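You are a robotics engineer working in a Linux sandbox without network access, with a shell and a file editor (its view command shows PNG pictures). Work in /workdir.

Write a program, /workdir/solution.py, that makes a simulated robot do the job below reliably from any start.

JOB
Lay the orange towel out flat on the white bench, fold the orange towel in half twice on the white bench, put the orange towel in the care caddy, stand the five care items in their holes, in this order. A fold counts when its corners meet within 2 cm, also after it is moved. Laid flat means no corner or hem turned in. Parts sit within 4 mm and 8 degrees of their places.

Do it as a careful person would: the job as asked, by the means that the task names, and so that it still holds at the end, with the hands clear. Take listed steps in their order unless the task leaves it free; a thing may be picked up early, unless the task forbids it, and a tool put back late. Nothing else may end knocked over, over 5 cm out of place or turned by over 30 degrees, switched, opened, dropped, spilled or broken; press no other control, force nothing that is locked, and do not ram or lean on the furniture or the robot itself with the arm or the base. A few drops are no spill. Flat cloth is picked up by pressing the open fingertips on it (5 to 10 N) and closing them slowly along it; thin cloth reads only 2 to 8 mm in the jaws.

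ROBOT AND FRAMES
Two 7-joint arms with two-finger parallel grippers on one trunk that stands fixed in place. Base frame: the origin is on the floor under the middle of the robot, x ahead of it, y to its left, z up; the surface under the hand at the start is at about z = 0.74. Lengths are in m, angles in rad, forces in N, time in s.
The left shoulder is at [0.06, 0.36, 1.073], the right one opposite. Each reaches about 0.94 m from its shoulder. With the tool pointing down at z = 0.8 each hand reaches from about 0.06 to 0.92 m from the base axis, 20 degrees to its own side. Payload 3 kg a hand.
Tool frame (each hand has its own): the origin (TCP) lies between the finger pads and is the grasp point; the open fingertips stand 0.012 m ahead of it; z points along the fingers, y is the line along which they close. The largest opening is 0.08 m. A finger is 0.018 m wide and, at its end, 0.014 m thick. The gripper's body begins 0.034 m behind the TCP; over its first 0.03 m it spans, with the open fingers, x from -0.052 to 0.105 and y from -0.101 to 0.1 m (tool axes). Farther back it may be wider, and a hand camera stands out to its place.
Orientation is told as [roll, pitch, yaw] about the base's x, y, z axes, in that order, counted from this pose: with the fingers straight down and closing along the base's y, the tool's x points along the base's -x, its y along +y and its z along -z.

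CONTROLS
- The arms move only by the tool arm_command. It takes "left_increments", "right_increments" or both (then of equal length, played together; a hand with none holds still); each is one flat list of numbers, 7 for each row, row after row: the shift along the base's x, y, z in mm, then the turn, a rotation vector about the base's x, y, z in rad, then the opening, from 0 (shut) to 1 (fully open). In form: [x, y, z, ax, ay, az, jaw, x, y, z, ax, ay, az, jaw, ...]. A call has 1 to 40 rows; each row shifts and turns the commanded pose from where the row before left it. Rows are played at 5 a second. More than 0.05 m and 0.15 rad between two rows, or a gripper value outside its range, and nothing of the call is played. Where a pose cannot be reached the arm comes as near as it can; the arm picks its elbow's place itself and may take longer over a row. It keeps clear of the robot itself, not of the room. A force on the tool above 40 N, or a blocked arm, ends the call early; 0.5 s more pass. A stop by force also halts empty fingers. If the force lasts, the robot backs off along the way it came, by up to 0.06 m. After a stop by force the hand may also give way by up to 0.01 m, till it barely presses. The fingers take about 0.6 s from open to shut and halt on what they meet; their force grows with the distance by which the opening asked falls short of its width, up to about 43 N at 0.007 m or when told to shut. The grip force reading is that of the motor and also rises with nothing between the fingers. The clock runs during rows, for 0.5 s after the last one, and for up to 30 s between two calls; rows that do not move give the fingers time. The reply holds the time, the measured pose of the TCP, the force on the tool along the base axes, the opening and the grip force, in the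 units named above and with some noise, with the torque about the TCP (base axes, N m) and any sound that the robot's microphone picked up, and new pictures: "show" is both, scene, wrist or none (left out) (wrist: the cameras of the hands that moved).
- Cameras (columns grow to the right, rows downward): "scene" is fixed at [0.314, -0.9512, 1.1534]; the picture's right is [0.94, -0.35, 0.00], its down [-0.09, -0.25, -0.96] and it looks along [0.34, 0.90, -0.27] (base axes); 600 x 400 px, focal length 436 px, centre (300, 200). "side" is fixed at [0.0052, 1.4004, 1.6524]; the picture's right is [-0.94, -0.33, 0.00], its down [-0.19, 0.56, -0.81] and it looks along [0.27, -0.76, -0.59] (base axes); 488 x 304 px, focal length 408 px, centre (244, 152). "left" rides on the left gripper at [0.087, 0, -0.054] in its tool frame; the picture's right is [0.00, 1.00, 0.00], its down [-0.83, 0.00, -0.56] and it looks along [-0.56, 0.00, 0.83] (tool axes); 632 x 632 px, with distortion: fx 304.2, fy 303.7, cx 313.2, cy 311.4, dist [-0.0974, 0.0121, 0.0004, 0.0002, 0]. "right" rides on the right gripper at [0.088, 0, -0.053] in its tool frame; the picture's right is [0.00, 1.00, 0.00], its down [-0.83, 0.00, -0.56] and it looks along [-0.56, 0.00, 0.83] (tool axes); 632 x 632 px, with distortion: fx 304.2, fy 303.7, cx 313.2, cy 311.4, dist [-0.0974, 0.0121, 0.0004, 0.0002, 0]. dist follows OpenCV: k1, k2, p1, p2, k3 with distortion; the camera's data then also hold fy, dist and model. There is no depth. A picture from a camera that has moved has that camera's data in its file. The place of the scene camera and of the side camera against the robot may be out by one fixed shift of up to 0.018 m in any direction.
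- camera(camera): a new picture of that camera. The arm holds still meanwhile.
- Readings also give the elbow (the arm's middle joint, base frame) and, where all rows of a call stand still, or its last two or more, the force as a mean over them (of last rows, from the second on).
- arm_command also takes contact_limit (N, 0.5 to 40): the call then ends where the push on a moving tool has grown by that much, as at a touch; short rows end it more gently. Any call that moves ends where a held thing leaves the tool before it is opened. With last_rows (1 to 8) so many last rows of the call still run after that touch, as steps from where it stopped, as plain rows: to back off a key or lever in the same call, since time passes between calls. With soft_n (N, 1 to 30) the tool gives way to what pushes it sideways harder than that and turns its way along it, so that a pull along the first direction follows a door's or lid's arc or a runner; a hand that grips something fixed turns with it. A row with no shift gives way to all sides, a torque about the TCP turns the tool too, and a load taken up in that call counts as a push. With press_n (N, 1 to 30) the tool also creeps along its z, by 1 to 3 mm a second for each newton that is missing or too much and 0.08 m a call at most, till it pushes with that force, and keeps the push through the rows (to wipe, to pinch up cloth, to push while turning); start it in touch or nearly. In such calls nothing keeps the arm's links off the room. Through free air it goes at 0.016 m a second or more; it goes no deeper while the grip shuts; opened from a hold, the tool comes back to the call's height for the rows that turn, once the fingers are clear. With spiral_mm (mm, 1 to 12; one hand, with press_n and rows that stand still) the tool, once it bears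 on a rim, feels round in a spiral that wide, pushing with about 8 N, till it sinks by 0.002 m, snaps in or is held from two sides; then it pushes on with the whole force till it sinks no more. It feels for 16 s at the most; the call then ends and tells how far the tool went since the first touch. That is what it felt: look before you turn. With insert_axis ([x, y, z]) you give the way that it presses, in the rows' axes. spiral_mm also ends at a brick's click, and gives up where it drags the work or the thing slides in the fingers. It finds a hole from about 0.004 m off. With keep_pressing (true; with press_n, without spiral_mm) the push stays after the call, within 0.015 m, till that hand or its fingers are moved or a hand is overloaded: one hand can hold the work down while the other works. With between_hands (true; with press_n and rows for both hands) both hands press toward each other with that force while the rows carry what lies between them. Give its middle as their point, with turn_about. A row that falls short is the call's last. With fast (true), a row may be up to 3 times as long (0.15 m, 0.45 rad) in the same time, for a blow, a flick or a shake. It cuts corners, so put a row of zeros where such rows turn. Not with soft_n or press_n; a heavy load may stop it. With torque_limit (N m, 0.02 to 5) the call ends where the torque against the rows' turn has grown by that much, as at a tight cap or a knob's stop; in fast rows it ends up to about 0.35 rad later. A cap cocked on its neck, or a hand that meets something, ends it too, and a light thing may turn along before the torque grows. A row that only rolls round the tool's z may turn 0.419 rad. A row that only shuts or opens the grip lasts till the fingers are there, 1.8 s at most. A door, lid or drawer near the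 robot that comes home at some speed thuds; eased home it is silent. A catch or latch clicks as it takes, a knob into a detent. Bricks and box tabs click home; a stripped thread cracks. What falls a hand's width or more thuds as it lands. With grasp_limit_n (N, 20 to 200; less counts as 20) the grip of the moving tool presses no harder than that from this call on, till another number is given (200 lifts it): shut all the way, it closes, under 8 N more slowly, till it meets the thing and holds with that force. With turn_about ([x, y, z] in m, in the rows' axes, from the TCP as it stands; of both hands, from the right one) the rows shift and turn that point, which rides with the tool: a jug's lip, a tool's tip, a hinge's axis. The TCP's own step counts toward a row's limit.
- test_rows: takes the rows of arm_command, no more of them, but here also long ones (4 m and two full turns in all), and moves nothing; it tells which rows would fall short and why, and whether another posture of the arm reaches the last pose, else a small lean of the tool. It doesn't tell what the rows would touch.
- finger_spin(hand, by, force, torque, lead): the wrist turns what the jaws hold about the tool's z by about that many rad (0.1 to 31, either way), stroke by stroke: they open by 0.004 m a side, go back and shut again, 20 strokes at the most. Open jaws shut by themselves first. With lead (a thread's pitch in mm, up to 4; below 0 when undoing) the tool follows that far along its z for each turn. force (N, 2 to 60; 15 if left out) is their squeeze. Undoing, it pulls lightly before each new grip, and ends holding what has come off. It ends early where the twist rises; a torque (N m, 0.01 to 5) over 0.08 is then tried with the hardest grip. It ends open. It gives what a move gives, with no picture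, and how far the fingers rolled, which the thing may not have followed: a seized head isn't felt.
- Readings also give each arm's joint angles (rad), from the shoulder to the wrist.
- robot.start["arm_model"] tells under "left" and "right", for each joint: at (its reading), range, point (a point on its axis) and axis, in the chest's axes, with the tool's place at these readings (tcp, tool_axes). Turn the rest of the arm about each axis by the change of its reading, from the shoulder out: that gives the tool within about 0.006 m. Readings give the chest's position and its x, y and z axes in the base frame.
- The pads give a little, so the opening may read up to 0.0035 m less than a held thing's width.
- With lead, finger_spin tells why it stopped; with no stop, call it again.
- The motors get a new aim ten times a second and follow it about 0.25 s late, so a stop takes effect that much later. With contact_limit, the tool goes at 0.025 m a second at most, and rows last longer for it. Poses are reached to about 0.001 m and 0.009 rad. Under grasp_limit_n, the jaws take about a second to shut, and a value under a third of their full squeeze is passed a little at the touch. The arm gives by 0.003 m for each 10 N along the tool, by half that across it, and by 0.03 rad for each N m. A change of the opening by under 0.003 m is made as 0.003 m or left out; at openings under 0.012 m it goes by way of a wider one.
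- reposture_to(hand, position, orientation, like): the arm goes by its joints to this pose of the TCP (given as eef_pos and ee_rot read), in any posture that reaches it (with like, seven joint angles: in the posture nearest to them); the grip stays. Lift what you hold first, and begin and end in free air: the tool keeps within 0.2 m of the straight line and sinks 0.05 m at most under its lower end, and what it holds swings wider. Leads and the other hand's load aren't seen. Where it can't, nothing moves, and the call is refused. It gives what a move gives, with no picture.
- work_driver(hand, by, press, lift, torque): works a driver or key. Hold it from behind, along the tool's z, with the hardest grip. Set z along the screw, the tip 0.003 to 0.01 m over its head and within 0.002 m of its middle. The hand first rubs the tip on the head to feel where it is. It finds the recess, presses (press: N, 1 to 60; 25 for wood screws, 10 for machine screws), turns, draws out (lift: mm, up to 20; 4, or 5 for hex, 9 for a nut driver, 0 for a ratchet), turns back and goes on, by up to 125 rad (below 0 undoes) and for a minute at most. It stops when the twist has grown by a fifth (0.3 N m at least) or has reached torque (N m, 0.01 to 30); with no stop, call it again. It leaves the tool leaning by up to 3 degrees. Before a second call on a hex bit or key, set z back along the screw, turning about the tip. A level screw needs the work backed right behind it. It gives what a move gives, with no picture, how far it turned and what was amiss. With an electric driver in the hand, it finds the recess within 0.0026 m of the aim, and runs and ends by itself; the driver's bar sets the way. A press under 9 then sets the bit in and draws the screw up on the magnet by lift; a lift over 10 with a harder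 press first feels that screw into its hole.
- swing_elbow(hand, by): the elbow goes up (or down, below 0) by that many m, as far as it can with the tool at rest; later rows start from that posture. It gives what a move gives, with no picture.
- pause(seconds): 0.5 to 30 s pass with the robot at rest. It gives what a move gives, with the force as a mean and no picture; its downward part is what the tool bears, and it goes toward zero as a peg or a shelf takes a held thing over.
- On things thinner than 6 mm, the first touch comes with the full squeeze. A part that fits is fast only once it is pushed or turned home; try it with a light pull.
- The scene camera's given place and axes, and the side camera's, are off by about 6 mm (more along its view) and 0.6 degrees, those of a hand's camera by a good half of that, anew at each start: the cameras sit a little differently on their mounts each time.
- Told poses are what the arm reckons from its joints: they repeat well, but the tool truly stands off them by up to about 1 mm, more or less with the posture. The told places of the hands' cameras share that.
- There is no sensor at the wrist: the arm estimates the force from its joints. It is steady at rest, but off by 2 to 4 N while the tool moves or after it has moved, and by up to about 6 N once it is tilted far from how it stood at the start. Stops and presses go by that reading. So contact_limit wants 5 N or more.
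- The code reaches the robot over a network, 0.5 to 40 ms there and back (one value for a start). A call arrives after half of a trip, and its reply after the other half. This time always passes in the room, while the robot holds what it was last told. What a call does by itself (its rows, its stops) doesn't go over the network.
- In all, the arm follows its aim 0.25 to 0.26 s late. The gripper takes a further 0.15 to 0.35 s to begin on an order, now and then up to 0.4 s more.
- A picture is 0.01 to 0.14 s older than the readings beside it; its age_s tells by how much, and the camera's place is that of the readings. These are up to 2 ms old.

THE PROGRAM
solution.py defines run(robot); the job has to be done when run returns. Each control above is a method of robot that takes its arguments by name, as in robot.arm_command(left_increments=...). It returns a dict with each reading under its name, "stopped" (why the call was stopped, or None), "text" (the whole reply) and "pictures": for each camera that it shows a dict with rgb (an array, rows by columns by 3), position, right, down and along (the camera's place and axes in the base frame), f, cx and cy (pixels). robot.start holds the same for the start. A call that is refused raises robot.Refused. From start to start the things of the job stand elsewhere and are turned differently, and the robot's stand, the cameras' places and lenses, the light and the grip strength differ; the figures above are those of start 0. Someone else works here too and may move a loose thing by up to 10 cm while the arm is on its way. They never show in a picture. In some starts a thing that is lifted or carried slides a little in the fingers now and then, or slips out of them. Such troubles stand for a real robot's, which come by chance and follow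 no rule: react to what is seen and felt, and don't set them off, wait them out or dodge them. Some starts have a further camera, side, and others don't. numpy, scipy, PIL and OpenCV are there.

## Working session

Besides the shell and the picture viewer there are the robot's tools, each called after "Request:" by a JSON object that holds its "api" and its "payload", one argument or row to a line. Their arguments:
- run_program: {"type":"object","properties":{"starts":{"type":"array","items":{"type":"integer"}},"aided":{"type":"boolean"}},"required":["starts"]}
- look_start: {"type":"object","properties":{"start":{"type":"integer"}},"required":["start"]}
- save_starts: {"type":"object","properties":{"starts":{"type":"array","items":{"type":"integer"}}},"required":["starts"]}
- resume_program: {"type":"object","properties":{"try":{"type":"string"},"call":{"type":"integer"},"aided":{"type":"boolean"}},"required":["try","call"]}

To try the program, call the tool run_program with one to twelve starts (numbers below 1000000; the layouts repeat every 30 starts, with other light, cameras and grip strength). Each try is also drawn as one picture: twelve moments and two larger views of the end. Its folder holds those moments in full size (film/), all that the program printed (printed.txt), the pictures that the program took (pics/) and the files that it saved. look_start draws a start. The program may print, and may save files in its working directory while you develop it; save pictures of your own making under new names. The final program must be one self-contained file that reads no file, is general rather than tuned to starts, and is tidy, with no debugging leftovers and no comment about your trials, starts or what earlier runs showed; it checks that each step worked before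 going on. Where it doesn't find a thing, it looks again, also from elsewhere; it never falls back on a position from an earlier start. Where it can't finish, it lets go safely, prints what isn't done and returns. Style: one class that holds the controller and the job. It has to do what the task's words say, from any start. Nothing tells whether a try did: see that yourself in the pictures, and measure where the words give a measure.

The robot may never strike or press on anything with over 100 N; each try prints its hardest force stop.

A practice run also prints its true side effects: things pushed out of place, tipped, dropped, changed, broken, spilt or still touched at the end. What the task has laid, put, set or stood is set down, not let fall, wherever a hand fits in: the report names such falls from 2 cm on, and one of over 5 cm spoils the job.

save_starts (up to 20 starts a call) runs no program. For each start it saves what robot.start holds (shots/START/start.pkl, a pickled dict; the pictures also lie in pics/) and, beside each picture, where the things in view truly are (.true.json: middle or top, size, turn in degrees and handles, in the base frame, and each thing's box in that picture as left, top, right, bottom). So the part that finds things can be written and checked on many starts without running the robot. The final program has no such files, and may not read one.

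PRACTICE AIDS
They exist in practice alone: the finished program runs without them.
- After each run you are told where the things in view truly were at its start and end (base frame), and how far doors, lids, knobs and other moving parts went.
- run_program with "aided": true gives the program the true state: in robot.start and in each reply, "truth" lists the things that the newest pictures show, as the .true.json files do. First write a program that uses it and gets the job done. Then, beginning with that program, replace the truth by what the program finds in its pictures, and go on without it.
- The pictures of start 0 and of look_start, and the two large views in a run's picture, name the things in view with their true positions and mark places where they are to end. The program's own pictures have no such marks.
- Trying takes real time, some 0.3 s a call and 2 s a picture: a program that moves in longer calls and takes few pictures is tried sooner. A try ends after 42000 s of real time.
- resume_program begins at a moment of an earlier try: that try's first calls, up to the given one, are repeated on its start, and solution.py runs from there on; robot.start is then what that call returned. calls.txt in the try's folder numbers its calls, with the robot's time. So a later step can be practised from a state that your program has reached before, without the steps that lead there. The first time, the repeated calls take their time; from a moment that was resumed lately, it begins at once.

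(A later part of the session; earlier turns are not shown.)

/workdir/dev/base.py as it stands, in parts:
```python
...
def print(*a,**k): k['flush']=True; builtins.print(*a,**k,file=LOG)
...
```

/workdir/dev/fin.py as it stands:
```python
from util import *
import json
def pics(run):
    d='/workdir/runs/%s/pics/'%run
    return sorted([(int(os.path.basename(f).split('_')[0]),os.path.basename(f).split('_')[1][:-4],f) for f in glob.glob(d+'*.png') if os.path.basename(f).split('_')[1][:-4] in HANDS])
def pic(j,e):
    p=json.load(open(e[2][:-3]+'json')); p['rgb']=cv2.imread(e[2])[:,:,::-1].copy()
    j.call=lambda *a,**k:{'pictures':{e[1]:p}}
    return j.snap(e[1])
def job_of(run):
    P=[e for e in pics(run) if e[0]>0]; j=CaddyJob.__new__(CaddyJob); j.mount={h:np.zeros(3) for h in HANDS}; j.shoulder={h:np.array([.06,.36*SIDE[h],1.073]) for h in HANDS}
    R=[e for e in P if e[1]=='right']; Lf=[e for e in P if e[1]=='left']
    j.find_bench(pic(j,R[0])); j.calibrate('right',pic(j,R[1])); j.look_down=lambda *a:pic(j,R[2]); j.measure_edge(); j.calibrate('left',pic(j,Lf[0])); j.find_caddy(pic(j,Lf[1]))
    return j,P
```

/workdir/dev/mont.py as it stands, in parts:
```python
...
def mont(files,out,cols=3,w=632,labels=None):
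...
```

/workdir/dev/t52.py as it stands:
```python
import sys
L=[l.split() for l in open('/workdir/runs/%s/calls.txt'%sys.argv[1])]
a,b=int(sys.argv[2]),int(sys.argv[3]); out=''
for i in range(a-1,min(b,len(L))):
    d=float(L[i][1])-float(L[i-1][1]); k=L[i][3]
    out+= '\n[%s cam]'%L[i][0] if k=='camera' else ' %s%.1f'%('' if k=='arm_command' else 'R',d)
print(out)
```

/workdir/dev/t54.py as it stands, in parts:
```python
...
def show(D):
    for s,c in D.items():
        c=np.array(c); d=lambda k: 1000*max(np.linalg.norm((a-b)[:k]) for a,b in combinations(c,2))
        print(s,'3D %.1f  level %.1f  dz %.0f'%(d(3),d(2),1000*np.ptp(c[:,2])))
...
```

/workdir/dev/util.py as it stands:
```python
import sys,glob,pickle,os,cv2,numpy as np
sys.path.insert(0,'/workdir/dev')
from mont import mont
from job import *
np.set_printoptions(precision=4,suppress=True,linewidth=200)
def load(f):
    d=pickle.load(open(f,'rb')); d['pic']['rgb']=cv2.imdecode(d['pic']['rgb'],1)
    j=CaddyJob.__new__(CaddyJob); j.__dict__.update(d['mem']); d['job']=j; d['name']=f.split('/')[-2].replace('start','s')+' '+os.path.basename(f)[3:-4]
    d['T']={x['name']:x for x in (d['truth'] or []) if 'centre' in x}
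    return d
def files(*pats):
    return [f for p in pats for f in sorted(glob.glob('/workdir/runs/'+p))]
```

Request:
{"api": "run_program", "payload": {
  "starts": [781,784,787,788,791,792,793,795,796,797,799,802]
}}

```text
start 781: the program ran to its end; ended at 985 s after 511 calls; force stops 0; side effects: none; picture: runs/084_start781/film.png
truly, at the start (base frame, m): orange towel middle [0.44, -0.277, 0.762], its own corners [[0.516, -0.359, 0.751], [0.44, -0.328, 0.741], [0.47, -0.169, 0.741], [0.424, -0.34, 0.745]], 16% lying open; white bench top [0.64, 0.079, 0.74], turned 90.0 degrees; care caddy top [0.415, 0.054, 0.744], turned 90.0 degrees; green solution bottle middle [0.492, 0.249, 0.794], turned -90.0 degrees; mini whitener bottle middle [0.306, 0.249, 0.788], turned -90.0 degrees; round dauber brush middle [0.552, 0.249, 0.79], turned -90.0 degrees; suede eraser middle [0.428, 0.249, 0.779], turned -90.0 degrees; cedar block middle [0.366, 0.249, 0.775], turned -90.0 degrees; stock board middle [0.43, 0.249, 0.744], turned -90.0 degrees; care caddy middle [0.445, 0.054, 0.758], turned -90.0 degrees; folded grey shorts middle [0.436, 0.479, 0.764], turned -89.0 degrees
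truly, at the end (base frame, m): orange towel middle [0.428, 0.053, 0.748], its own corners [[0.523, 0.121, 0.752], [0.522, 0.115, 0.748], [0.521, 0.12, 0.759], [0.526, 0.118, 0.752]], 26% lying open; white bench top [0.64, 0.079, 0.74], turned 90.0 degrees; care caddy top [0.415, 0.054, 0.744], turned 90.0 degrees; green solution bottle middle [0.57, 0.142, 0.79], turned -135.0 degrees; mini whitener bottle middle [0.569, 0.093, 0.784], turned -135.0 degrees; round dauber brush middle [0.57, 0.054, 0.787], turned -112.0 degrees; suede eraser middle [0.571, 0.014, 0.775], turned -90.0 degrees; cedar block middle [0.571, -0.036, 0.771], turned -180.0 degrees; folded grey shorts middle [0.436, 0.479, 0.764], turned -89.0 degrees; folded black shorts middle [0.428, 0.476, 0.748], turned -91.0 degrees
Done: the folded towel is in the caddy and the five care items stand in their holes.

start 784: the program ran to its end; ended at 1096 s after 574 calls; force stops 0; side effects: none; picture: runs/084_start784/film.png
truly, at the start (base frame, m): orange towel middle [0.442, -0.175, 0.763], its own corners [[0.517, -0.247, 0.748], [0.443, -0.202, 0.741], [0.473, -0.061, 0.757], [0.424, -0.243, 0.744]], 17% lying open; white bench top [0.64, 0.179, 0.74], turned 90.0 degrees; care caddy top [0.415, 0.154, 0.744], turned 90.0 degrees; green solution bottle middle [0.492, 0.349, 0.794], turned -90.0 degrees; mini whitener bottle middle [0.283, 0.355, 0.788], turned 175.0 degrees; round dauber brush middle [0.552, 0.349, 0.79], turned -90.0 degrees; suede eraser middle [0.428, 0.349, 0.779], turned -90.0 degrees; cedar block middle [0.366, 0.349, 0.775], turned -90.0 degrees; stock board middle [0.43, 0.349, 0.744], turned -90.0 degrees; care caddy middle [0.445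, 0.154, 0.758], turned -90.0 degrees; folded grey shorts middle [0.436, 0.579, 0.764], turned -89.0 degrees; folded black shorts middle [0.428, 0.576, 0.748], turned -91.0 degrees
truly, at the end (base frame, m): orange towel middle [0.427, 0.156, 0.748], its own corners [[0.518, 0.224, 0.745], [0.522, 0.225, 0.747], [0.527, 0.226, 0.748], [0.523, 0.22, 0.753]], 26% lying open; white bench top [0.64, 0.179, 0.74], turned 90.0 degrees; care caddy top [0.415, 0.154, 0.744], turned 90.0 degrees; green solution bottle middle [0.57, 0.242, 0.79], turned -135.0 degrees; mini whitener bottle middle [0.048, -0.191, 0.059], turned -83.0 degrees; round dauber brush middle [0.571, 0.153, 0.787], turned -135.0 degrees; suede eraser middle [0.57, 0.113, 0.775], turned 180.0 degrees; cedar block middle [0.57, 0.066, 0.771], turned -90.0 degrees; folded grey shorts middle [0.436, 0.579, 0.764], turned -89.0 degrees; folded black shorts middle [0.428, 0.576, 0.748], turned -91.0 degrees
Not done: stand the care items in their holes (not in its hole: mini whitener bottle).

start 787: the program ran to its end; ended at 1421 s after 695 calls; force stops 0; side effects: none; picture: runs/084_start787/film.png
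truly, at the start (base frame, m): orange towel middle [0.521, -0.252, 0.764], its own corners [[0.569, -0.359, 0.744], [0.511, -0.312, 0.741], [0.572, -0.198, 0.745], [0.501, -0.292, 0.741]], 19% lying open; white bench top [0.64, 0.079, 0.74], turned 90.0 degrees; care caddy top [0.415, 0.054, 0.744], turned 90.0 degrees; green solution bottle middle [0.492, 0.249, 0.794], turned -90.0 degrees; mini whitener bottle middle [0.306, 0.249, 0.788], turned -90.0 degrees; round dauber brush middle [0.552, 0.249, 0.79], turned -90.0 degrees; suede eraser middle [0.416, 0.247, 0.779], turned 122.0 degrees; cedar block middle [0.366, 0.249, 0.775], turned -90.0 degrees; care caddy middle [0.445, 0.054, 0.758], turned -90.0 degrees; stock board middle [0.43, 0.249, 0.744], turned -90.0 degrees; folded grey shorts middle [0.436, 0.479, 0.764], turned -89.0 degrees; folded black shorts middle [0.428, 0.476, 0.748], turned -91.0 degrees
truly, at the end (base frame, m): orange towel middle [0.426, 0.057, 0.748], its own corners [[0.521, 0.128, 0.75], [0.519, 0.127, 0.747], [0.52, 0.126, 0.746], [0.519, 0.12, 0.745]], 26% lying open; white bench top [0.64, 0.079, 0.74], turned 90.0 degrees; care caddy top [0.415, 0.054, 0.744], turned 90.0 degrees; green solution bottle middle [0.569, 0.141, 0.79], turned -135.0 degrees; mini whitener bottle middle [0.57, 0.093, 0.784], turned -112.0 degrees; round dauber brush middle [0.57, 0.052, 0.787], turned -113.0 degrees; suede eraser middle [0.569, 0.013, 0.775], turned 90.0 degrees; cedar block middle [0.57, -0.035, 0.771], turned -180.0 degrees; folded grey shorts middle [0.436, 0.479, 0.764], turned -89.0 degrees; folded black shorts middle [0.428, 0.476, 0.748], turned -91.0 degrees
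Done: the folded towel is in the caddy and the five care items stand in their holes.

start 788: the program ran to its end; ended at 3031 s after 1456 calls; force stops 3, the hardest at 56 N; side effects: none; picture: runs/084_start788/film.png
truly, at the start (base frame, m): orange towel middle [0.543, -0.208, 0.761], its own corners [[0.625, -0.291, 0.753], [0.555, -0.27, 0.743], [0.586, -0.169, 0.758], [0.526, -0.261, 0.741]], 21% lying open; white bench top [0.69, 0.129, 0.74], turned 90.0 degrees; care caddy top [0.465, 0.104, 0.744], turned 90.0 degrees; green solution bottle middle [0.542, 0.299, 0.794], turned -90.0 degrees; mini whitener bottle middle [0.356, 0.299, 0.788], turned -90.0 degrees; round dauber brush middle [0.602, 0.299, 0.79], turned -90.0 degrees; suede eraser middle [0.478, 0.299, 0.779], turned -90.0 degrees; cedar block middle [0.416, 0.299, 0.775], turned -90.0 degrees; stock board middle [0.48, 0.299, 0.744], turned -90.0 degrees; care caddy middle [0.495, 0.104, 0.758], turned -90.0 degrees; folded grey shorts middle [0.486, 0.529, 0.764], turned -89.0 degrees; folded black shorts middle [0.478, 0.526, 0.748], turned -91.0 degrees
truly, at the end (base frame, m): orange towel middle [0.481, 0.101, 0.748], its own corners [[0.576, 0.168, 0.753], [0.563, 0.152, 0.749], [0.577, 0.17, 0.751], [0.573, 0.166, 0.748]], 26% lying open; white bench top [0.69, 0.129, 0.74], turned 90.0 degrees; care caddy top [0.465, 0.104, 0.744], turned 90.0 degrees; green solution bottle middle [0.62, 0.191, 0.79], turned -135.0 degrees; mini whitener bottle middle [0.621, 0.143, 0.784], turned -134.0 degrees; round dauber brush middle [0.62, 0.104, 0.786], turned -134.0 degrees; suede eraser middle [0.621, 0.064, 0.775], turned -89.0 degrees; cedar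 block middle [0.62, 0.015, 0.771], turned -180.0 degrees; folded grey shorts middle [0.486, 0.529, 0.764], turned -89.0 degrees; folded black shorts middle [0.478, 0.526, 0.748], turned -91.0 degrees
Done: the folded towel is in the caddy and the five care items stand in their holes.

start 791: the program ran to its end; ended at 801 s after 420 calls; force stops 0; side effects: none; picture: runs/084_start791/film.png
truly, at the start (base frame, m): orange towel middle [0.483, -0.123, 0.762], its own corners [[0.549, -0.209, 0.751], [0.484, -0.181, 0.741], [0.541, -0.049, 0.741], [0.45, -0.185, 0.741]], 18% lying open; white bench top [0.64, 0.179, 0.74], turned 90.0 degrees; care caddy top [0.415, 0.154, 0.744], turned 90.0 degrees; green solution bottle middle [0.492, 0.349, 0.794], turned -90.0 degrees; mini whitener bottle middle [0.306, 0.349, 0.788], turned -90.0 degrees; round dauber brush middle [0.552, 0.349, 0.79], turned -90.0 degrees; suede eraser middle [0.428, 0.349, 0.779], turned -90.0 degrees; cedar block middle [0.366, 0.349, 0.775], turned -90.0 degrees; stock board middle [0.43, 0.349, 0.744], turned -90.0 degrees; care caddy middle [0.445, 0.154, 0.758], turned -90.0 degrees; folded grey shorts middle [0.436, 0.579, 0.764], turned -89.0 degrees; folded black shorts middle [0.428, 0.576, 0.748], turned -91.0 degrees
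truly, at the end (base frame, m): orange towel middle [0.437, 0.154, 0.748], its own corners [[0.528, 0.227, 0.745], [0.534, 0.224, 0.751], [0.536, 0.22, 0.751], [0.529, 0.223, 0.752]], 26% lying open; white bench top [0.64, 0.179, 0.74], turned 90.0 degrees; care caddy top [0.415, 0.154, 0.744], turned 90.0 degrees; green solution bottle middle [0.57, 0.242, 0.79], turned -135.0 degrees; mini whitener bottle middle [0.571, 0.192, 0.784], turned -113.0 degrees; round dauber brush middle [0.571, 0.153, 0.787], turned -135.0 degrees; suede eraser middle [0.57, 0.113, 0.775], turned -90.0 degrees; cedar block middle [0.571, 0.064, 0.771], turned -180.0 degrees; folded grey shorts middle [0.436, 0.579, 0.764], turned -89.0 degrees; folded black shorts middle [0.428, 0.576, 0.748], turned -91.0 degrees
Done: the folded towel is in the caddy and the five care items stand in their holes.

start 792: the program ran to its end; ended at 1065 s after 535 calls; force stops 2, the hardest at 60 N; side effects: none; picture: runs/084_start792/film.png
truly, at the start (base frame, m): orange towel middle [0.528, -0.317, 0.761], its own corners [[0.596, -0.402, 0.75], [0.532, -0.385, 0.741], [0.583, -0.241, 0.741], [0.498, -0.347, 0.741]], 18% lying open; white bench top [0.64, 0.029, 0.74], turned 90.0 degrees; care caddy top [0.415, 0.004, 0.744], turned 90.0 degrees; green solution bottle middle [0.492, 0.199, 0.794], turned -90.0 degrees; mini whitener bottle middle [0.306, 0.199, 0.788], turned -90.0 degrees; round dauber brush middle [0.552, 0.199, 0.79], turned -90.0 degrees; suede eraser middle [0.413, 0.202, 0.779], turned -177.0 degrees; cedar block middle [0.366, 0.199, 0.775], turned -90.0 degrees; care caddy middle [0.445, 0.004, 0.758], turned -90.0 degrees; stock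 board middle [0.43, 0.199, 0.744], turned -90.0 degrees
truly, at the end (base frame, m): orange towel middle [0.431, 0.004, 0.748], its own corners [[0.526, 0.073, 0.75], [0.523, 0.068, 0.747], [0.524, 0.075, 0.753], [0.525, 0.071, 0.752]], 25% lying open; white bench top [0.64, 0.029, 0.74], turned 90.0 degrees; care caddy top [0.415, 0.004, 0.744], turned 90.0 degrees; green solution bottle middle [0.571, 0.093, 0.79], turned -135.0 degrees; mini whitener bottle middle [0.57, 0.044, 0.784], turned -135.0 degrees; round dauber brush middle [0.57, 0.004, 0.786], turned -113.0 degrees; suede eraser middle [0.571, -0.037, 0.775], turned 180.0 degrees; cedar block middle [0.571, -0.085, 0.771], turned 180.0 degrees; folded grey shorts middle [0.436, 0.429, 0.764], turned -89.0 degrees; folded black shorts middle [0.428, 0.426, 0.748], turned -91.0 degrees
Done: the folded towel is in the caddy and the five care items stand in their holes.

start 793: the program ran to its end; ended at 679 s after 369 calls; force stops 0; side effects: none; picture: runs/084_start793/film.png
truly, at the start (base frame, m): orange towel middle [0.525, -0.383, 0.76], its own corners [[0.595, -0.49, 0.743], [0.531, -0.451, 0.741], [0.456, -0.201, 0.741], [0.512, -0.395, 0.741]], 28% lying open; white bench top [0.64, -0.021, 0.74], turned 90.0 degrees; care caddy top [0.415, -0.046, 0.744], turned 90.0 degrees; green solution bottle middle [0.492, 0.149, 0.794], turned -90.0 degrees; mini whitener bottle middle [0.285, 0.151, 0.788], turned 26.0 degrees; round dauber brush middle [0.552, 0.149, 0.79], turned -90.0 degrees; suede eraser middle [0.428, 0.149, 0.779], turned -90.0 degrees; cedar block middle [0.366, 0.149, 0.775], turned -90.0 degrees; stock board middle [0.43, 0.149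, 0.744], turned -90.0 degrees; care caddy middle [0.445, -0.046, 0.758], turned -90.0 degrees; folded grey shorts middle [0.436, 0.379, 0.764], turned -89.0 degrees; folded black shorts middle [0.428, 0.376, 0.748], turned -91.0 degrees; blue work shorts middle [0.862, 0.333, 0.768], its own corners (two of the hem, then the upper outer ends) [[0.907, 0.286, 0.741], [0.894, 0.394, 0.741], [0.912, 0.384, 0.764], [0.95, 0.332, 0.743]], the middle of its top edge [0.869, 0.423, 0.776], 24% lying open
truly, at the end (base frame, m): orange towel middle [0.432, -0.044, 0.747], its own corners [[0.53, 0.026, 0.75], [0.523, 0.022, 0.753], [0.524, 0.028, 0.745], [0.528, 0.025, 0.748]], 27% lying open; white bench top [0.64, -0.021, 0.74], turned 90.0 degrees; care caddy top [0.415, -0.046, 0.744], turned 90.0 degrees; green solution bottle middle [0.57, 0.042, 0.79], turned -90.0 degrees; mini whitener bottle middle [0.571, -0.007, 0.784], turned 27.0 degrees; round dauber brush middle [0.571, -0.047, 0.786], turned -114.0 degrees; suede eraser middle [0.571, -0.086, 0.775], turned -90.0 degrees; cedar block middle [0.571, -0.136, 0.771], turned 180.0 degrees; folded grey shorts middle [0.436, 0.379, 0.764], turned -89.0 degrees; folded black shorts middle [0.428, 0.376, 0.748], turned -91.0 degrees
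Done: the folded towel is in the caddy and the five care items stand in their holes.

start 795: the program ran to its end; ended at 2046 s after 1001 calls; force stops 0; side effects: none; picture: runs/084_start795/film.png
truly, at the start (base frame, m): orange towel middle [0.489, -0.197, 0.761], its own corners [[0.533, -0.306, 0.743], [0.489, -0.242, 0.741], [0.571, -0.13, 0.774], [0.429, -0.19, 0.741]], 24% lying open; white bench top [0.64, 0.179, 0.74], turned 90.0 degrees; care caddy top [0.415, 0.154, 0.744], turned 90.0 degrees; green solution bottle middle [0.492, 0.349, 0.794], turned -90.0 degrees; mini whitener bottle middle [0.306, 0.349, 0.788], turned -90.0 degrees; round dauber brush middle [0.552, 0.349, 0.79], turned -90.0 degrees; suede eraser middle [0.428, 0.349, 0.779], turned -90.0 degrees; cedar block middle [0.366, 0.349, 0.775], turned -90.0 degrees; stock board middle [0.43, 0.349, 0.744], turned -90.0 degrees; care caddy middle [0.445, 0.154, 0.758], turned -90.0 degrees; folded grey shorts middle [0.436, 0.579, 0.764], turned -89.0 degrees
truly, at the end (base frame, m): orange towel middle [0.43, 0.153, 0.748], its own corners [[0.528, 0.219, 0.745], [0.52, 0.221, 0.745], [0.525, 0.22, 0.754], [0.524, 0.221, 0.746]], 26% lying open; white bench top [0.64, 0.179, 0.74], turned 90.0 degrees; care caddy top [0.415, 0.154, 0.744], turned 90.0 degrees; green solution bottle middle [0.57, 0.243, 0.79], turned -135.0 degrees; mini whitener bottle middle [0.57, 0.194, 0.784], turned -112.0 degrees; round dauber brush middle [0.571, 0.153, 0.787], turned -135.0 degrees; suede eraser middle [0.571, 0.114, 0.775], turned -90.0 degrees; cedar block middle [0.571, 0.065, 0.771], turned 180.0 degrees; folded grey shorts middle [0.436, 0.579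, 0.764], turned -89.0 degrees; folded black shorts middle [0.428, 0.576, 0.748], turned -91.0 degrees
Done: the folded towel is in the caddy and the five care items stand in their holes.

start 796: the program ran to its end; ended at 1027 s after 511 calls; force stops 0; side effects: none; picture: runs/084_start796/film.png
truly, at the start (base frame, m): orange towel middle [0.563, -0.342, 0.762], its own corners [[0.613, -0.437, 0.741], [0.534, -0.394, 0.741], [0.616, -0.251, 0.774], [0.528, -0.396, 0.741]], 20% lying open; white bench top [0.69, -0.021, 0.74], turned 90.0 degrees; care caddy top [0.465, -0.046, 0.744], turned 90.0 degrees; green solution bottle middle [0.542, 0.149, 0.794], turned -90.0 degrees; mini whitener bottle middle [0.356, 0.149, 0.788], turned -90.0 degrees; round dauber brush middle [0.602, 0.149, 0.79], turned -90.0 degrees; suede eraser middle [0.478, 0.149, 0.779], turned -90.0 degrees; cedar block middle [0.416, 0.149, 0.775], turned -90.0 degrees; stock board middle [0.48, 0.149, 0.744], turned -90.0 degrees; care caddy middle [0.495, -0.046, 0.758], turned -90.0 degrees; folded grey shorts middle [0.486, 0.379, 0.764], turned -89.0 degrees; folded black shorts middle [0.478, 0.376, 0.748], turned -91.0 degrees
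truly, at the end (base frame, m): orange towel middle [0.473, -0.045, 0.748], its own corners [[0.562, 0.023, 0.745], [0.569, 0.024, 0.746], [0.568, 0.029, 0.751], [0.567, 0.024, 0.753]], 26% lying open; white bench top [0.69, -0.021, 0.74], turned 90.0 degrees; care caddy top [0.465, -0.046, 0.744], turned 90.0 degrees; green solution bottle middle [0.62, 0.042, 0.79], turned -135.0 degrees; mini whitener bottle middle [0.621, -0.006, 0.784], turned -90.0 degrees; round dauber brush middle [0.62, -0.046, 0.787], turned -113.0 degrees; suede eraser middle [0.621, -0.086, 0.775], turned -90.0 degrees; cedar block middle [0.621, -0.136, 0.771], turned 180.0 degrees; folded grey shorts middle [0.486, 0.379, 0.764], turned -89.0 degrees; folded black shorts middle [0.478, 0.376, 0.748], turned -91.0 degrees
Done: the folded towel is in the caddy and the five care items stand in their holes.

start 797: the program ran to its end; ended at 796 s after 427 calls; force stops 0; side effects: none; picture: runs/084_start797/film.png
truly, at the start (base frame, m): orange towel middle [0.443, -0.274, 0.762], its own corners [[0.457, -0.382, 0.753], [0.419, -0.308, 0.741], [0.556, -0.217, 0.741], [0.382, -0.279, 0.751]], 17% lying open; white bench top [0.64, 0.079, 0.74], turned 90.0 degrees; care caddy top [0.415, 0.054, 0.744], turned 90.0 degrees; green solution bottle middle [0.492, 0.249, 0.794], turned -90.0 degrees; mini whitener bottle middle [0.306, 0.249, 0.788], turned -90.0 degrees; round dauber brush middle [0.552, 0.249, 0.79], turned -90.0 degrees; suede eraser middle [0.428, 0.249, 0.779], turned -90.0 degrees; cedar block middle [0.366, 0.249, 0.775], turned -90.0 degrees; stock board middle [0.43, 0.249, 0.744], turned -90.0 degrees; care caddy middle [0.445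, 0.054, 0.758], turned -90.0 degrees; folded grey shorts middle [0.436, 0.479, 0.764], turned -89.0 degrees; folded black shorts middle [0.428, 0.476, 0.748], turned -91.0 degrees
truly, at the end (base frame, m): orange towel middle [0.433, 0.052, 0.748], its own corners [[0.531, 0.12, 0.749], [0.525, 0.118, 0.751], [0.524, 0.124, 0.746], [0.529, 0.122, 0.748]], 26% lying open; white bench top [0.64, 0.079, 0.74], turned 90.0 degrees; care caddy top [0.415, 0.054, 0.744], turned 90.0 degrees; green solution bottle middle [0.571, 0.143, 0.79], turned -135.0 degrees; mini whitener bottle middle [0.57, 0.094, 0.784], turned -112.0 degrees; round dauber brush middle [0.569, 0.054, 0.787], turned -113.0 degrees; suede eraser middle [0.571, 0.014, 0.775], turned -90.0 degrees; cedar block middle [0.571, -0.035, 0.771], turned -180.0 degrees; folded grey shorts middle [0.436, 0.479, 0.764], turned -89.0 degrees; folded black shorts middle [0.428, 0.476, 0.748], turned -91.0 degrees
Done: the folded towel is in the caddy and the five care items stand in their holes.

start 799: the program ran to its end; ended at 914 s after 509 calls; force stops 0; side effects: none; picture: runs/084_start799/film.png
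truly, at the start (base frame, m): orange towel middle [0.521, -0.162, 0.762], its own corners [[0.539, -0.276, 0.741], [0.483, -0.215, 0.741], [0.596, -0.107, 0.764], [0.45, -0.154, 0.741]], 22% lying open; white bench top [0.69, 0.179, 0.74], turned 90.0 degrees; care caddy top [0.465, 0.154, 0.744], turned 90.0 degrees; green solution bottle middle [0.542, 0.349, 0.794], turned -90.0 degrees; mini whitener bottle middle [0.356, 0.349, 0.788], turned -90.0 degrees; round dauber brush middle [0.602, 0.349, 0.79], turned -90.0 degrees; suede eraser middle [0.478, 0.349, 0.779], turned -90.0 degrees; cedar block middle [0.416, 0.349, 0.775], turned -90.0 degrees; stock board middle [0.48, 0.349, 0.744], turned -90.0 degrees; care caddy middle [0.495, 0.154, 0.758], turned -90.0 degrees; folded grey shorts middle [0.486, 0.579, 0.764], turned -89.0 degrees; folded black shorts middle [0.478, 0.576, 0.748], turned -91.0 degrees
truly, at the end (base frame, m): orange towel middle [0.478, 0.153, 0.748], its own corners [[0.568, 0.227, 0.745], [0.571, 0.225, 0.751], [0.573, 0.224, 0.752], [0.568, 0.217, 0.758]], 25% lying open; white bench top [0.69, 0.179, 0.74], turned 90.0 degrees; care caddy top [0.466, 0.154, 0.744], turned 90.0 degrees; green solution bottle middle [0.621, 0.241, 0.79], turned -135.0 degrees; mini whitener bottle middle [0.621, 0.192, 0.784], turned -96.0 degrees; round dauber brush middle [0.621, 0.153, 0.787], turned -135.0 degrees; suede eraser middle [0.622, 0.114, 0.775], turned -90.0 degrees; cedar block middle [0.622, 0.065, 0.771], turned 180.0 degrees; folded grey shorts middle [0.486, 0.579, 0.764], turned -89.0 degrees; folded black shorts middle [0.478, 0.576, 0.748], turned -91.0 degrees
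Done: the folded towel is in the caddy and the five care items stand in their holes.

start 802: the program ran to its end; ended at 1124 s after 583 calls; force stops 0; side effects: none; picture: runs/084_start802/film.png
truly, at the start (base frame, m): orange towel middle [0.566, -0.249, 0.761], its own corners [[0.637, -0.334, 0.748], [0.563, -0.308, 0.741], [0.583, -0.108, 0.741], [0.554, -0.281, 0.741]], 19% lying open; white bench top [0.69, 0.129, 0.74], turned 90.0 degrees; care caddy top [0.465, 0.104, 0.744], turned 90.0 degrees; green solution bottle middle [0.542, 0.299, 0.794], turned -90.0 degrees; mini whitener bottle middle [0.356, 0.299, 0.788], turned -90.0 degrees; round dauber brush middle [0.602, 0.299, 0.79], turned -90.0 degrees; suede eraser middle [0.478, 0.299, 0.779], turned -90.0 degrees; cedar block middle [0.416, 0.299, 0.775], turned -90.0 degrees; stock board middle [0.48, 0.299, 0.744], turned -90.0 degrees; care caddy middle [0.495, 0.104, 0.758], turned -90.0 degrees; folded grey shorts middle [0.486, 0.529, 0.764], turned -89.0 degrees; folded black shorts middle [0.478, 0.526, 0.748], turned -91.0 degrees
truly, at the end (base frame, m): orange towel middle [0.477, 0.108, 0.748], its own corners [[0.576, 0.173, 0.75], [0.572, 0.175, 0.751], [0.565, 0.18, 0.746], [0.57, 0.179, 0.752]], 26% lying open; white bench top [0.69, 0.129, 0.74], turned 90.0 degrees; care caddy top [0.466, 0.104, 0.744], turned 90.0 degrees; green solution bottle middle [0.622, 0.192, 0.79], turned -134.0 degrees; mini whitener bottle middle [0.621, 0.143, 0.784], turned -113.0 degrees; round dauber brush middle [0.621, 0.103, 0.787], turned -134.0 degrees; suede eraser middle [0.622, 0.063, 0.775], turned -90.0 degrees; cedar block middle [0.621,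 0.015, 0.771], turned -90.0 degrees; folded grey shorts middle [0.486, 0.529, 0.764], turned -89.0 degrees; folded black shorts middle [0.478, 0.526, 0.748], turned -91.0 degrees
Done: the folded towel is in the caddy and the five care items stand in their holes.
```

```bash
cd /workdir/dev; cp job.py final_v4.txt; python3 - <<'E'
from t54 import show
show({
781:[[0.523, 0.121, 0.752], [0.522, 0.115, 0.748], [0.521, 0.12, 0.759], [0.526, 0.118, 0.752]],
784:[[0.518, 0.224, 0.745], [0.522, 0.225, 0.747], [0.527, 0.226, 0.748], [0.523, 0.22, 0.753]],
787:[[0.521, 0.128, 0.75], [0.519, 0.127, 0.747], [0.52, 0.126, 0.746], [0.519, 0.12, 0.745]],
788:[[0.576, 0.168, 0.753], [0.563, 0.152, 0.749], [0.577, 0.17, 0.751], [0.573, 0.166, 0.748]],
791:[[0.528, 0.227, 0.745], [0.534, 0.224, 0.751], [0.536, 0.22, 0.751], [0.529, 0.223, 0.752]],
792:[[0.526, 0.073, 0.75], [0.523, 0.068, 0.747], [0.524, 0.075, 0.753], [0.525, 0.071, 0.752]],
793:[[0.53, 0.026, 0.75], [0.523, 0.022, 0.753], [0.524, 0.028, 0.745], [0.528, 0.025, 0.748]],
795:[[0.528, 0.219, 0.745], [0.52, 0.221, 0.745], [0.525, 0.22, 0.754], [0.524, 0.221, 0.746]],
796:[[0.562, 0.023, 0.745], [0.569, 0.024, 0.746], [0.568, 0.029, 0.751], [0.567, 0.024, 0.753]],
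797:[[0.531, 0.12, 0.749], [0.525, 0.118, 0.751], [0.524, 0.124, 0.746], [0.529, 0.122, 0.748]],
799:[[0.568, 0.227, 0.745], [0.571, 0.225, 0.751], [0.573, 0.224, 0.752], [0.568, 0.217, 0.758]],
802:[[0.576, 0.173, 0.75], [0.572, 0.175, 0.751], [0.565, 0.18, 0.746], [0.57, 0.179, 0.752]]})
from fin import *
P=pics('084_start784'); print(' '.join('%d%s'%(e[0],e[1][0]) for e in P[-75:]))
E
sed -n 455,460p ../runs/084_start784/calls.txt | cut -c1-200
```

```text
781 3D 12.1  level 6.1  dz 11
784 3D 10.2  level 9.2  dz 8
787 3D 9.6  level 8.2  dz 5
788 3D 22.9  level 22.8  dz 5
791 3D 12.2  level 10.6  dz 7
792 3D 9.3  level 7.1  dz 6
793 3D 10.0  level 8.1  dz 8
795 3D 10.3  level 8.2  dz 9
796 3D 10.4  level 8.5  dz 8
797 3D 8.6  level 8.1  dz 5
799 3D 16.4  level 10.0  dz 13
802 3D 13.6  level 13.0  dz 6
390l 403l 405l 407l 410l 412l 414l 416l 418l 420l 428l 430l 432l 434l 437l 439l 441l 443l 445l 452l 454l 456l 458l 460l 463l 465l 467l 471r 481l 483l 487l 489l 491l 493l 495l 497l 500r 508l 510l 512l 514l 516l 518l 520l 522l 526r 533r 546l 548l 551l 553l 555l 557l 559l 561l 563l 570l 584l 586l 588l 590l 592l 594l 596l 598l 600l 607l 615l 617l 619l 621l 623l 625l 627l 629l
455 896.3 s arm_command
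456 896.4 s camera
457 897.6 s arm_command
458 897.6 s camera
459 900.5 s arm_command
460 900.5 s camera
```

```bash
cd /workdir/dev; python3 - <<'E'
from fin import *
P={e[0]:e for e in pics('084_start784')}
K=[471,481,483,489,500,508,510,516,526,533,546,553]
mont([cv2.imread(P[k][2]) for k in K],'/workdir/v/a.png',4,450,['%d %s'%P[k][:2] for k in K])
E
python3 t52.py 084_start784 420 512
```

```text
 3.5 2.1 1.4 1.1 1.2 1.4 1.5 4.5 3.5
[429 cam] 2.3
[431 cam] 1.4 R3.1
[434 cam] 3.7
[436 cam] 2.7
[438 cam] 3.8
[440 cam] 3.1
[442 cam] 4.1
[444 cam] 4.5 4.7
[447 cam] 3.6 1.1 2.0 4.5 R4.7 2.9
[454 cam] 2.3
[456 cam] 1.2
[458 cam] 2.9
[460 cam] 2.8
[462 cam] 3.0
[464 cam] 2.4
[466 cam] 3.4
[468 cam] 5.2 R1.3 4.9
[472 cam] 3.5 2.1 1.6 1.1 2.2 1.7
[479 cam] 2.3 1.3 2.3 0.7 1.0 3.0 2.5 1.8 1.9 3.9 3.5
[491 cam] 2.3
[493 cam] 1.4 R3.0
[496 cam] 3.7
[498 cam] 2.9
[500 cam] 3.8
[502 cam] 2.3
[504 cam] 4.2
[506 cam] 3.3
[508 cam] 2.1 2.2 1.3 1.2
```

View /workdir/v/a.png

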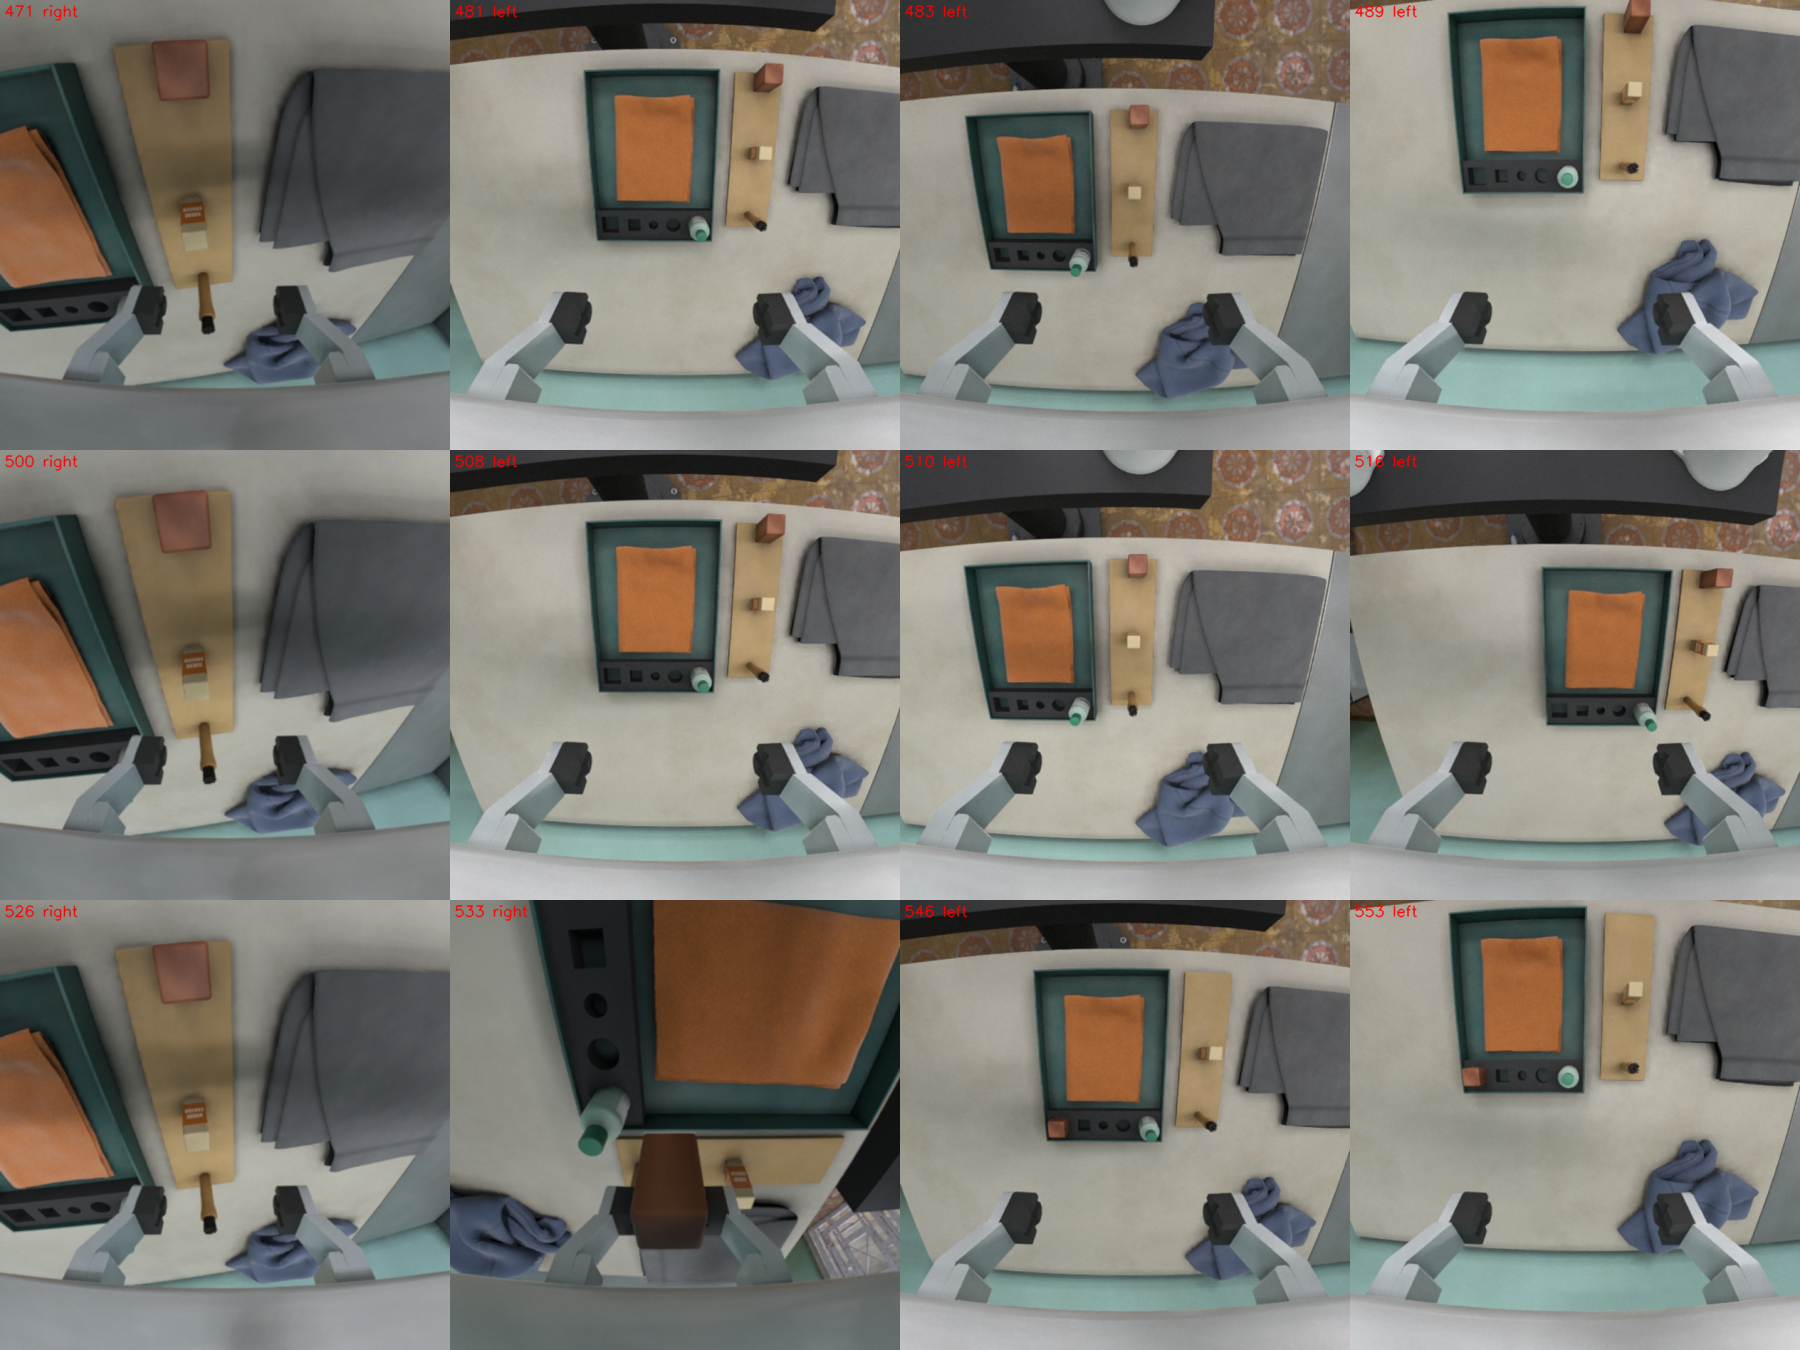

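```bash
cd /workdir; ls; ls dev | head -100; cat dev/t51.py; wc -l solution.py dev/p*.py
```

```text
__pycache__
dev
pics
runs
shots
solution.py
start0
v
base.py
build.sh
crop.py
e1.py
e10.py
e11.py
e12.py
e13.py
e14.py
e15.py
e16.py
e17.py
e18.py
e19.py
e2.py
e20.py
e21.py
e22.py
e23.py
e24.py
e25.py
e26.py
e27.py
e28.py
e3.py
e30.py
e31.py
e32.py
e33.py
e34.py
e35.py
e36.py
e37.py
e38.py
e39.py
e4.py
e40.py
e41.py
e42.py
e5.py
e50.py
e6.py
e7.py
e8.py
e9.py
fin.py
final_v1.txt
final_v2.txt
final_v3.txt
final_v4.txt
flow.sh
hooks.py
job.py
kin.py
last.sh
layers.npz
lg.py
lr.sh
mem.py
mont.py
old_p1_v1.txt
old_p2_v1.txt
old_p2_v2.txt
old_p2_v3.txt
old_p2_v4.txt
old_p2_v5.txt
old_p2_v6.txt
old_p2_v7.txt
old_p3_v1.txt
old_p3_v2.txt
old_p3_v3.txt
old_p3_v4.txt
old_p3_v5.txt
old_p5_v1.txt
old_p5_v2.txt
old_p5_v3.txt
p0_head.py
p1_motion.py
p2_towel.py
p3_fold.py
p5_items.py
p9_tail.py
pin.py
rel.py
rl.sh
seq.py
show.py
spk.py
sub.py
t1.py
t10.py
t11.py
t12.py
t13.py
t14.py
t15.py
t16.py
t17.py
t18.py
t19.py
from fin import *
# t51.py RUN a-b c-d ... : raw pictures by number
j,P=job_of(sys.argv[1]); ims=[];L=[]
for r in sys.argv[2:]:
    a,b=map(int,r.split('-'))
    for e in P:
        if a<=e[0]<=b: ims.append(cv2.imread(e[2])); L.append('%d %s'%e[:2])
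n=int(os.environ.get('N',6)); print(len(ims)); mont(ims,'/workdir/v/a.png',n,1800//n,L)
  1570 solution.py
   111 dev/p0_head.py
   284 dev/p1_motion.py
   512 dev/p2_towel.py
   248 dev/p3_fold.py
   382 dev/p5_items.py
    33 dev/p9_tail.py
    11 dev/pin.py
  3151 total
```

```bash
cd /workdir/dev; cat ../runs/084_start784/printed.txt | tail -30; ls ../runs/084_start784; N=8 python t51.py 084_start784 370-420
```

```text
Not done: stand the care items in their holes (not in its hole: mini whitener bottle).
calls.txt
film
film.png
pics
printed.txt
solution.py
13
```

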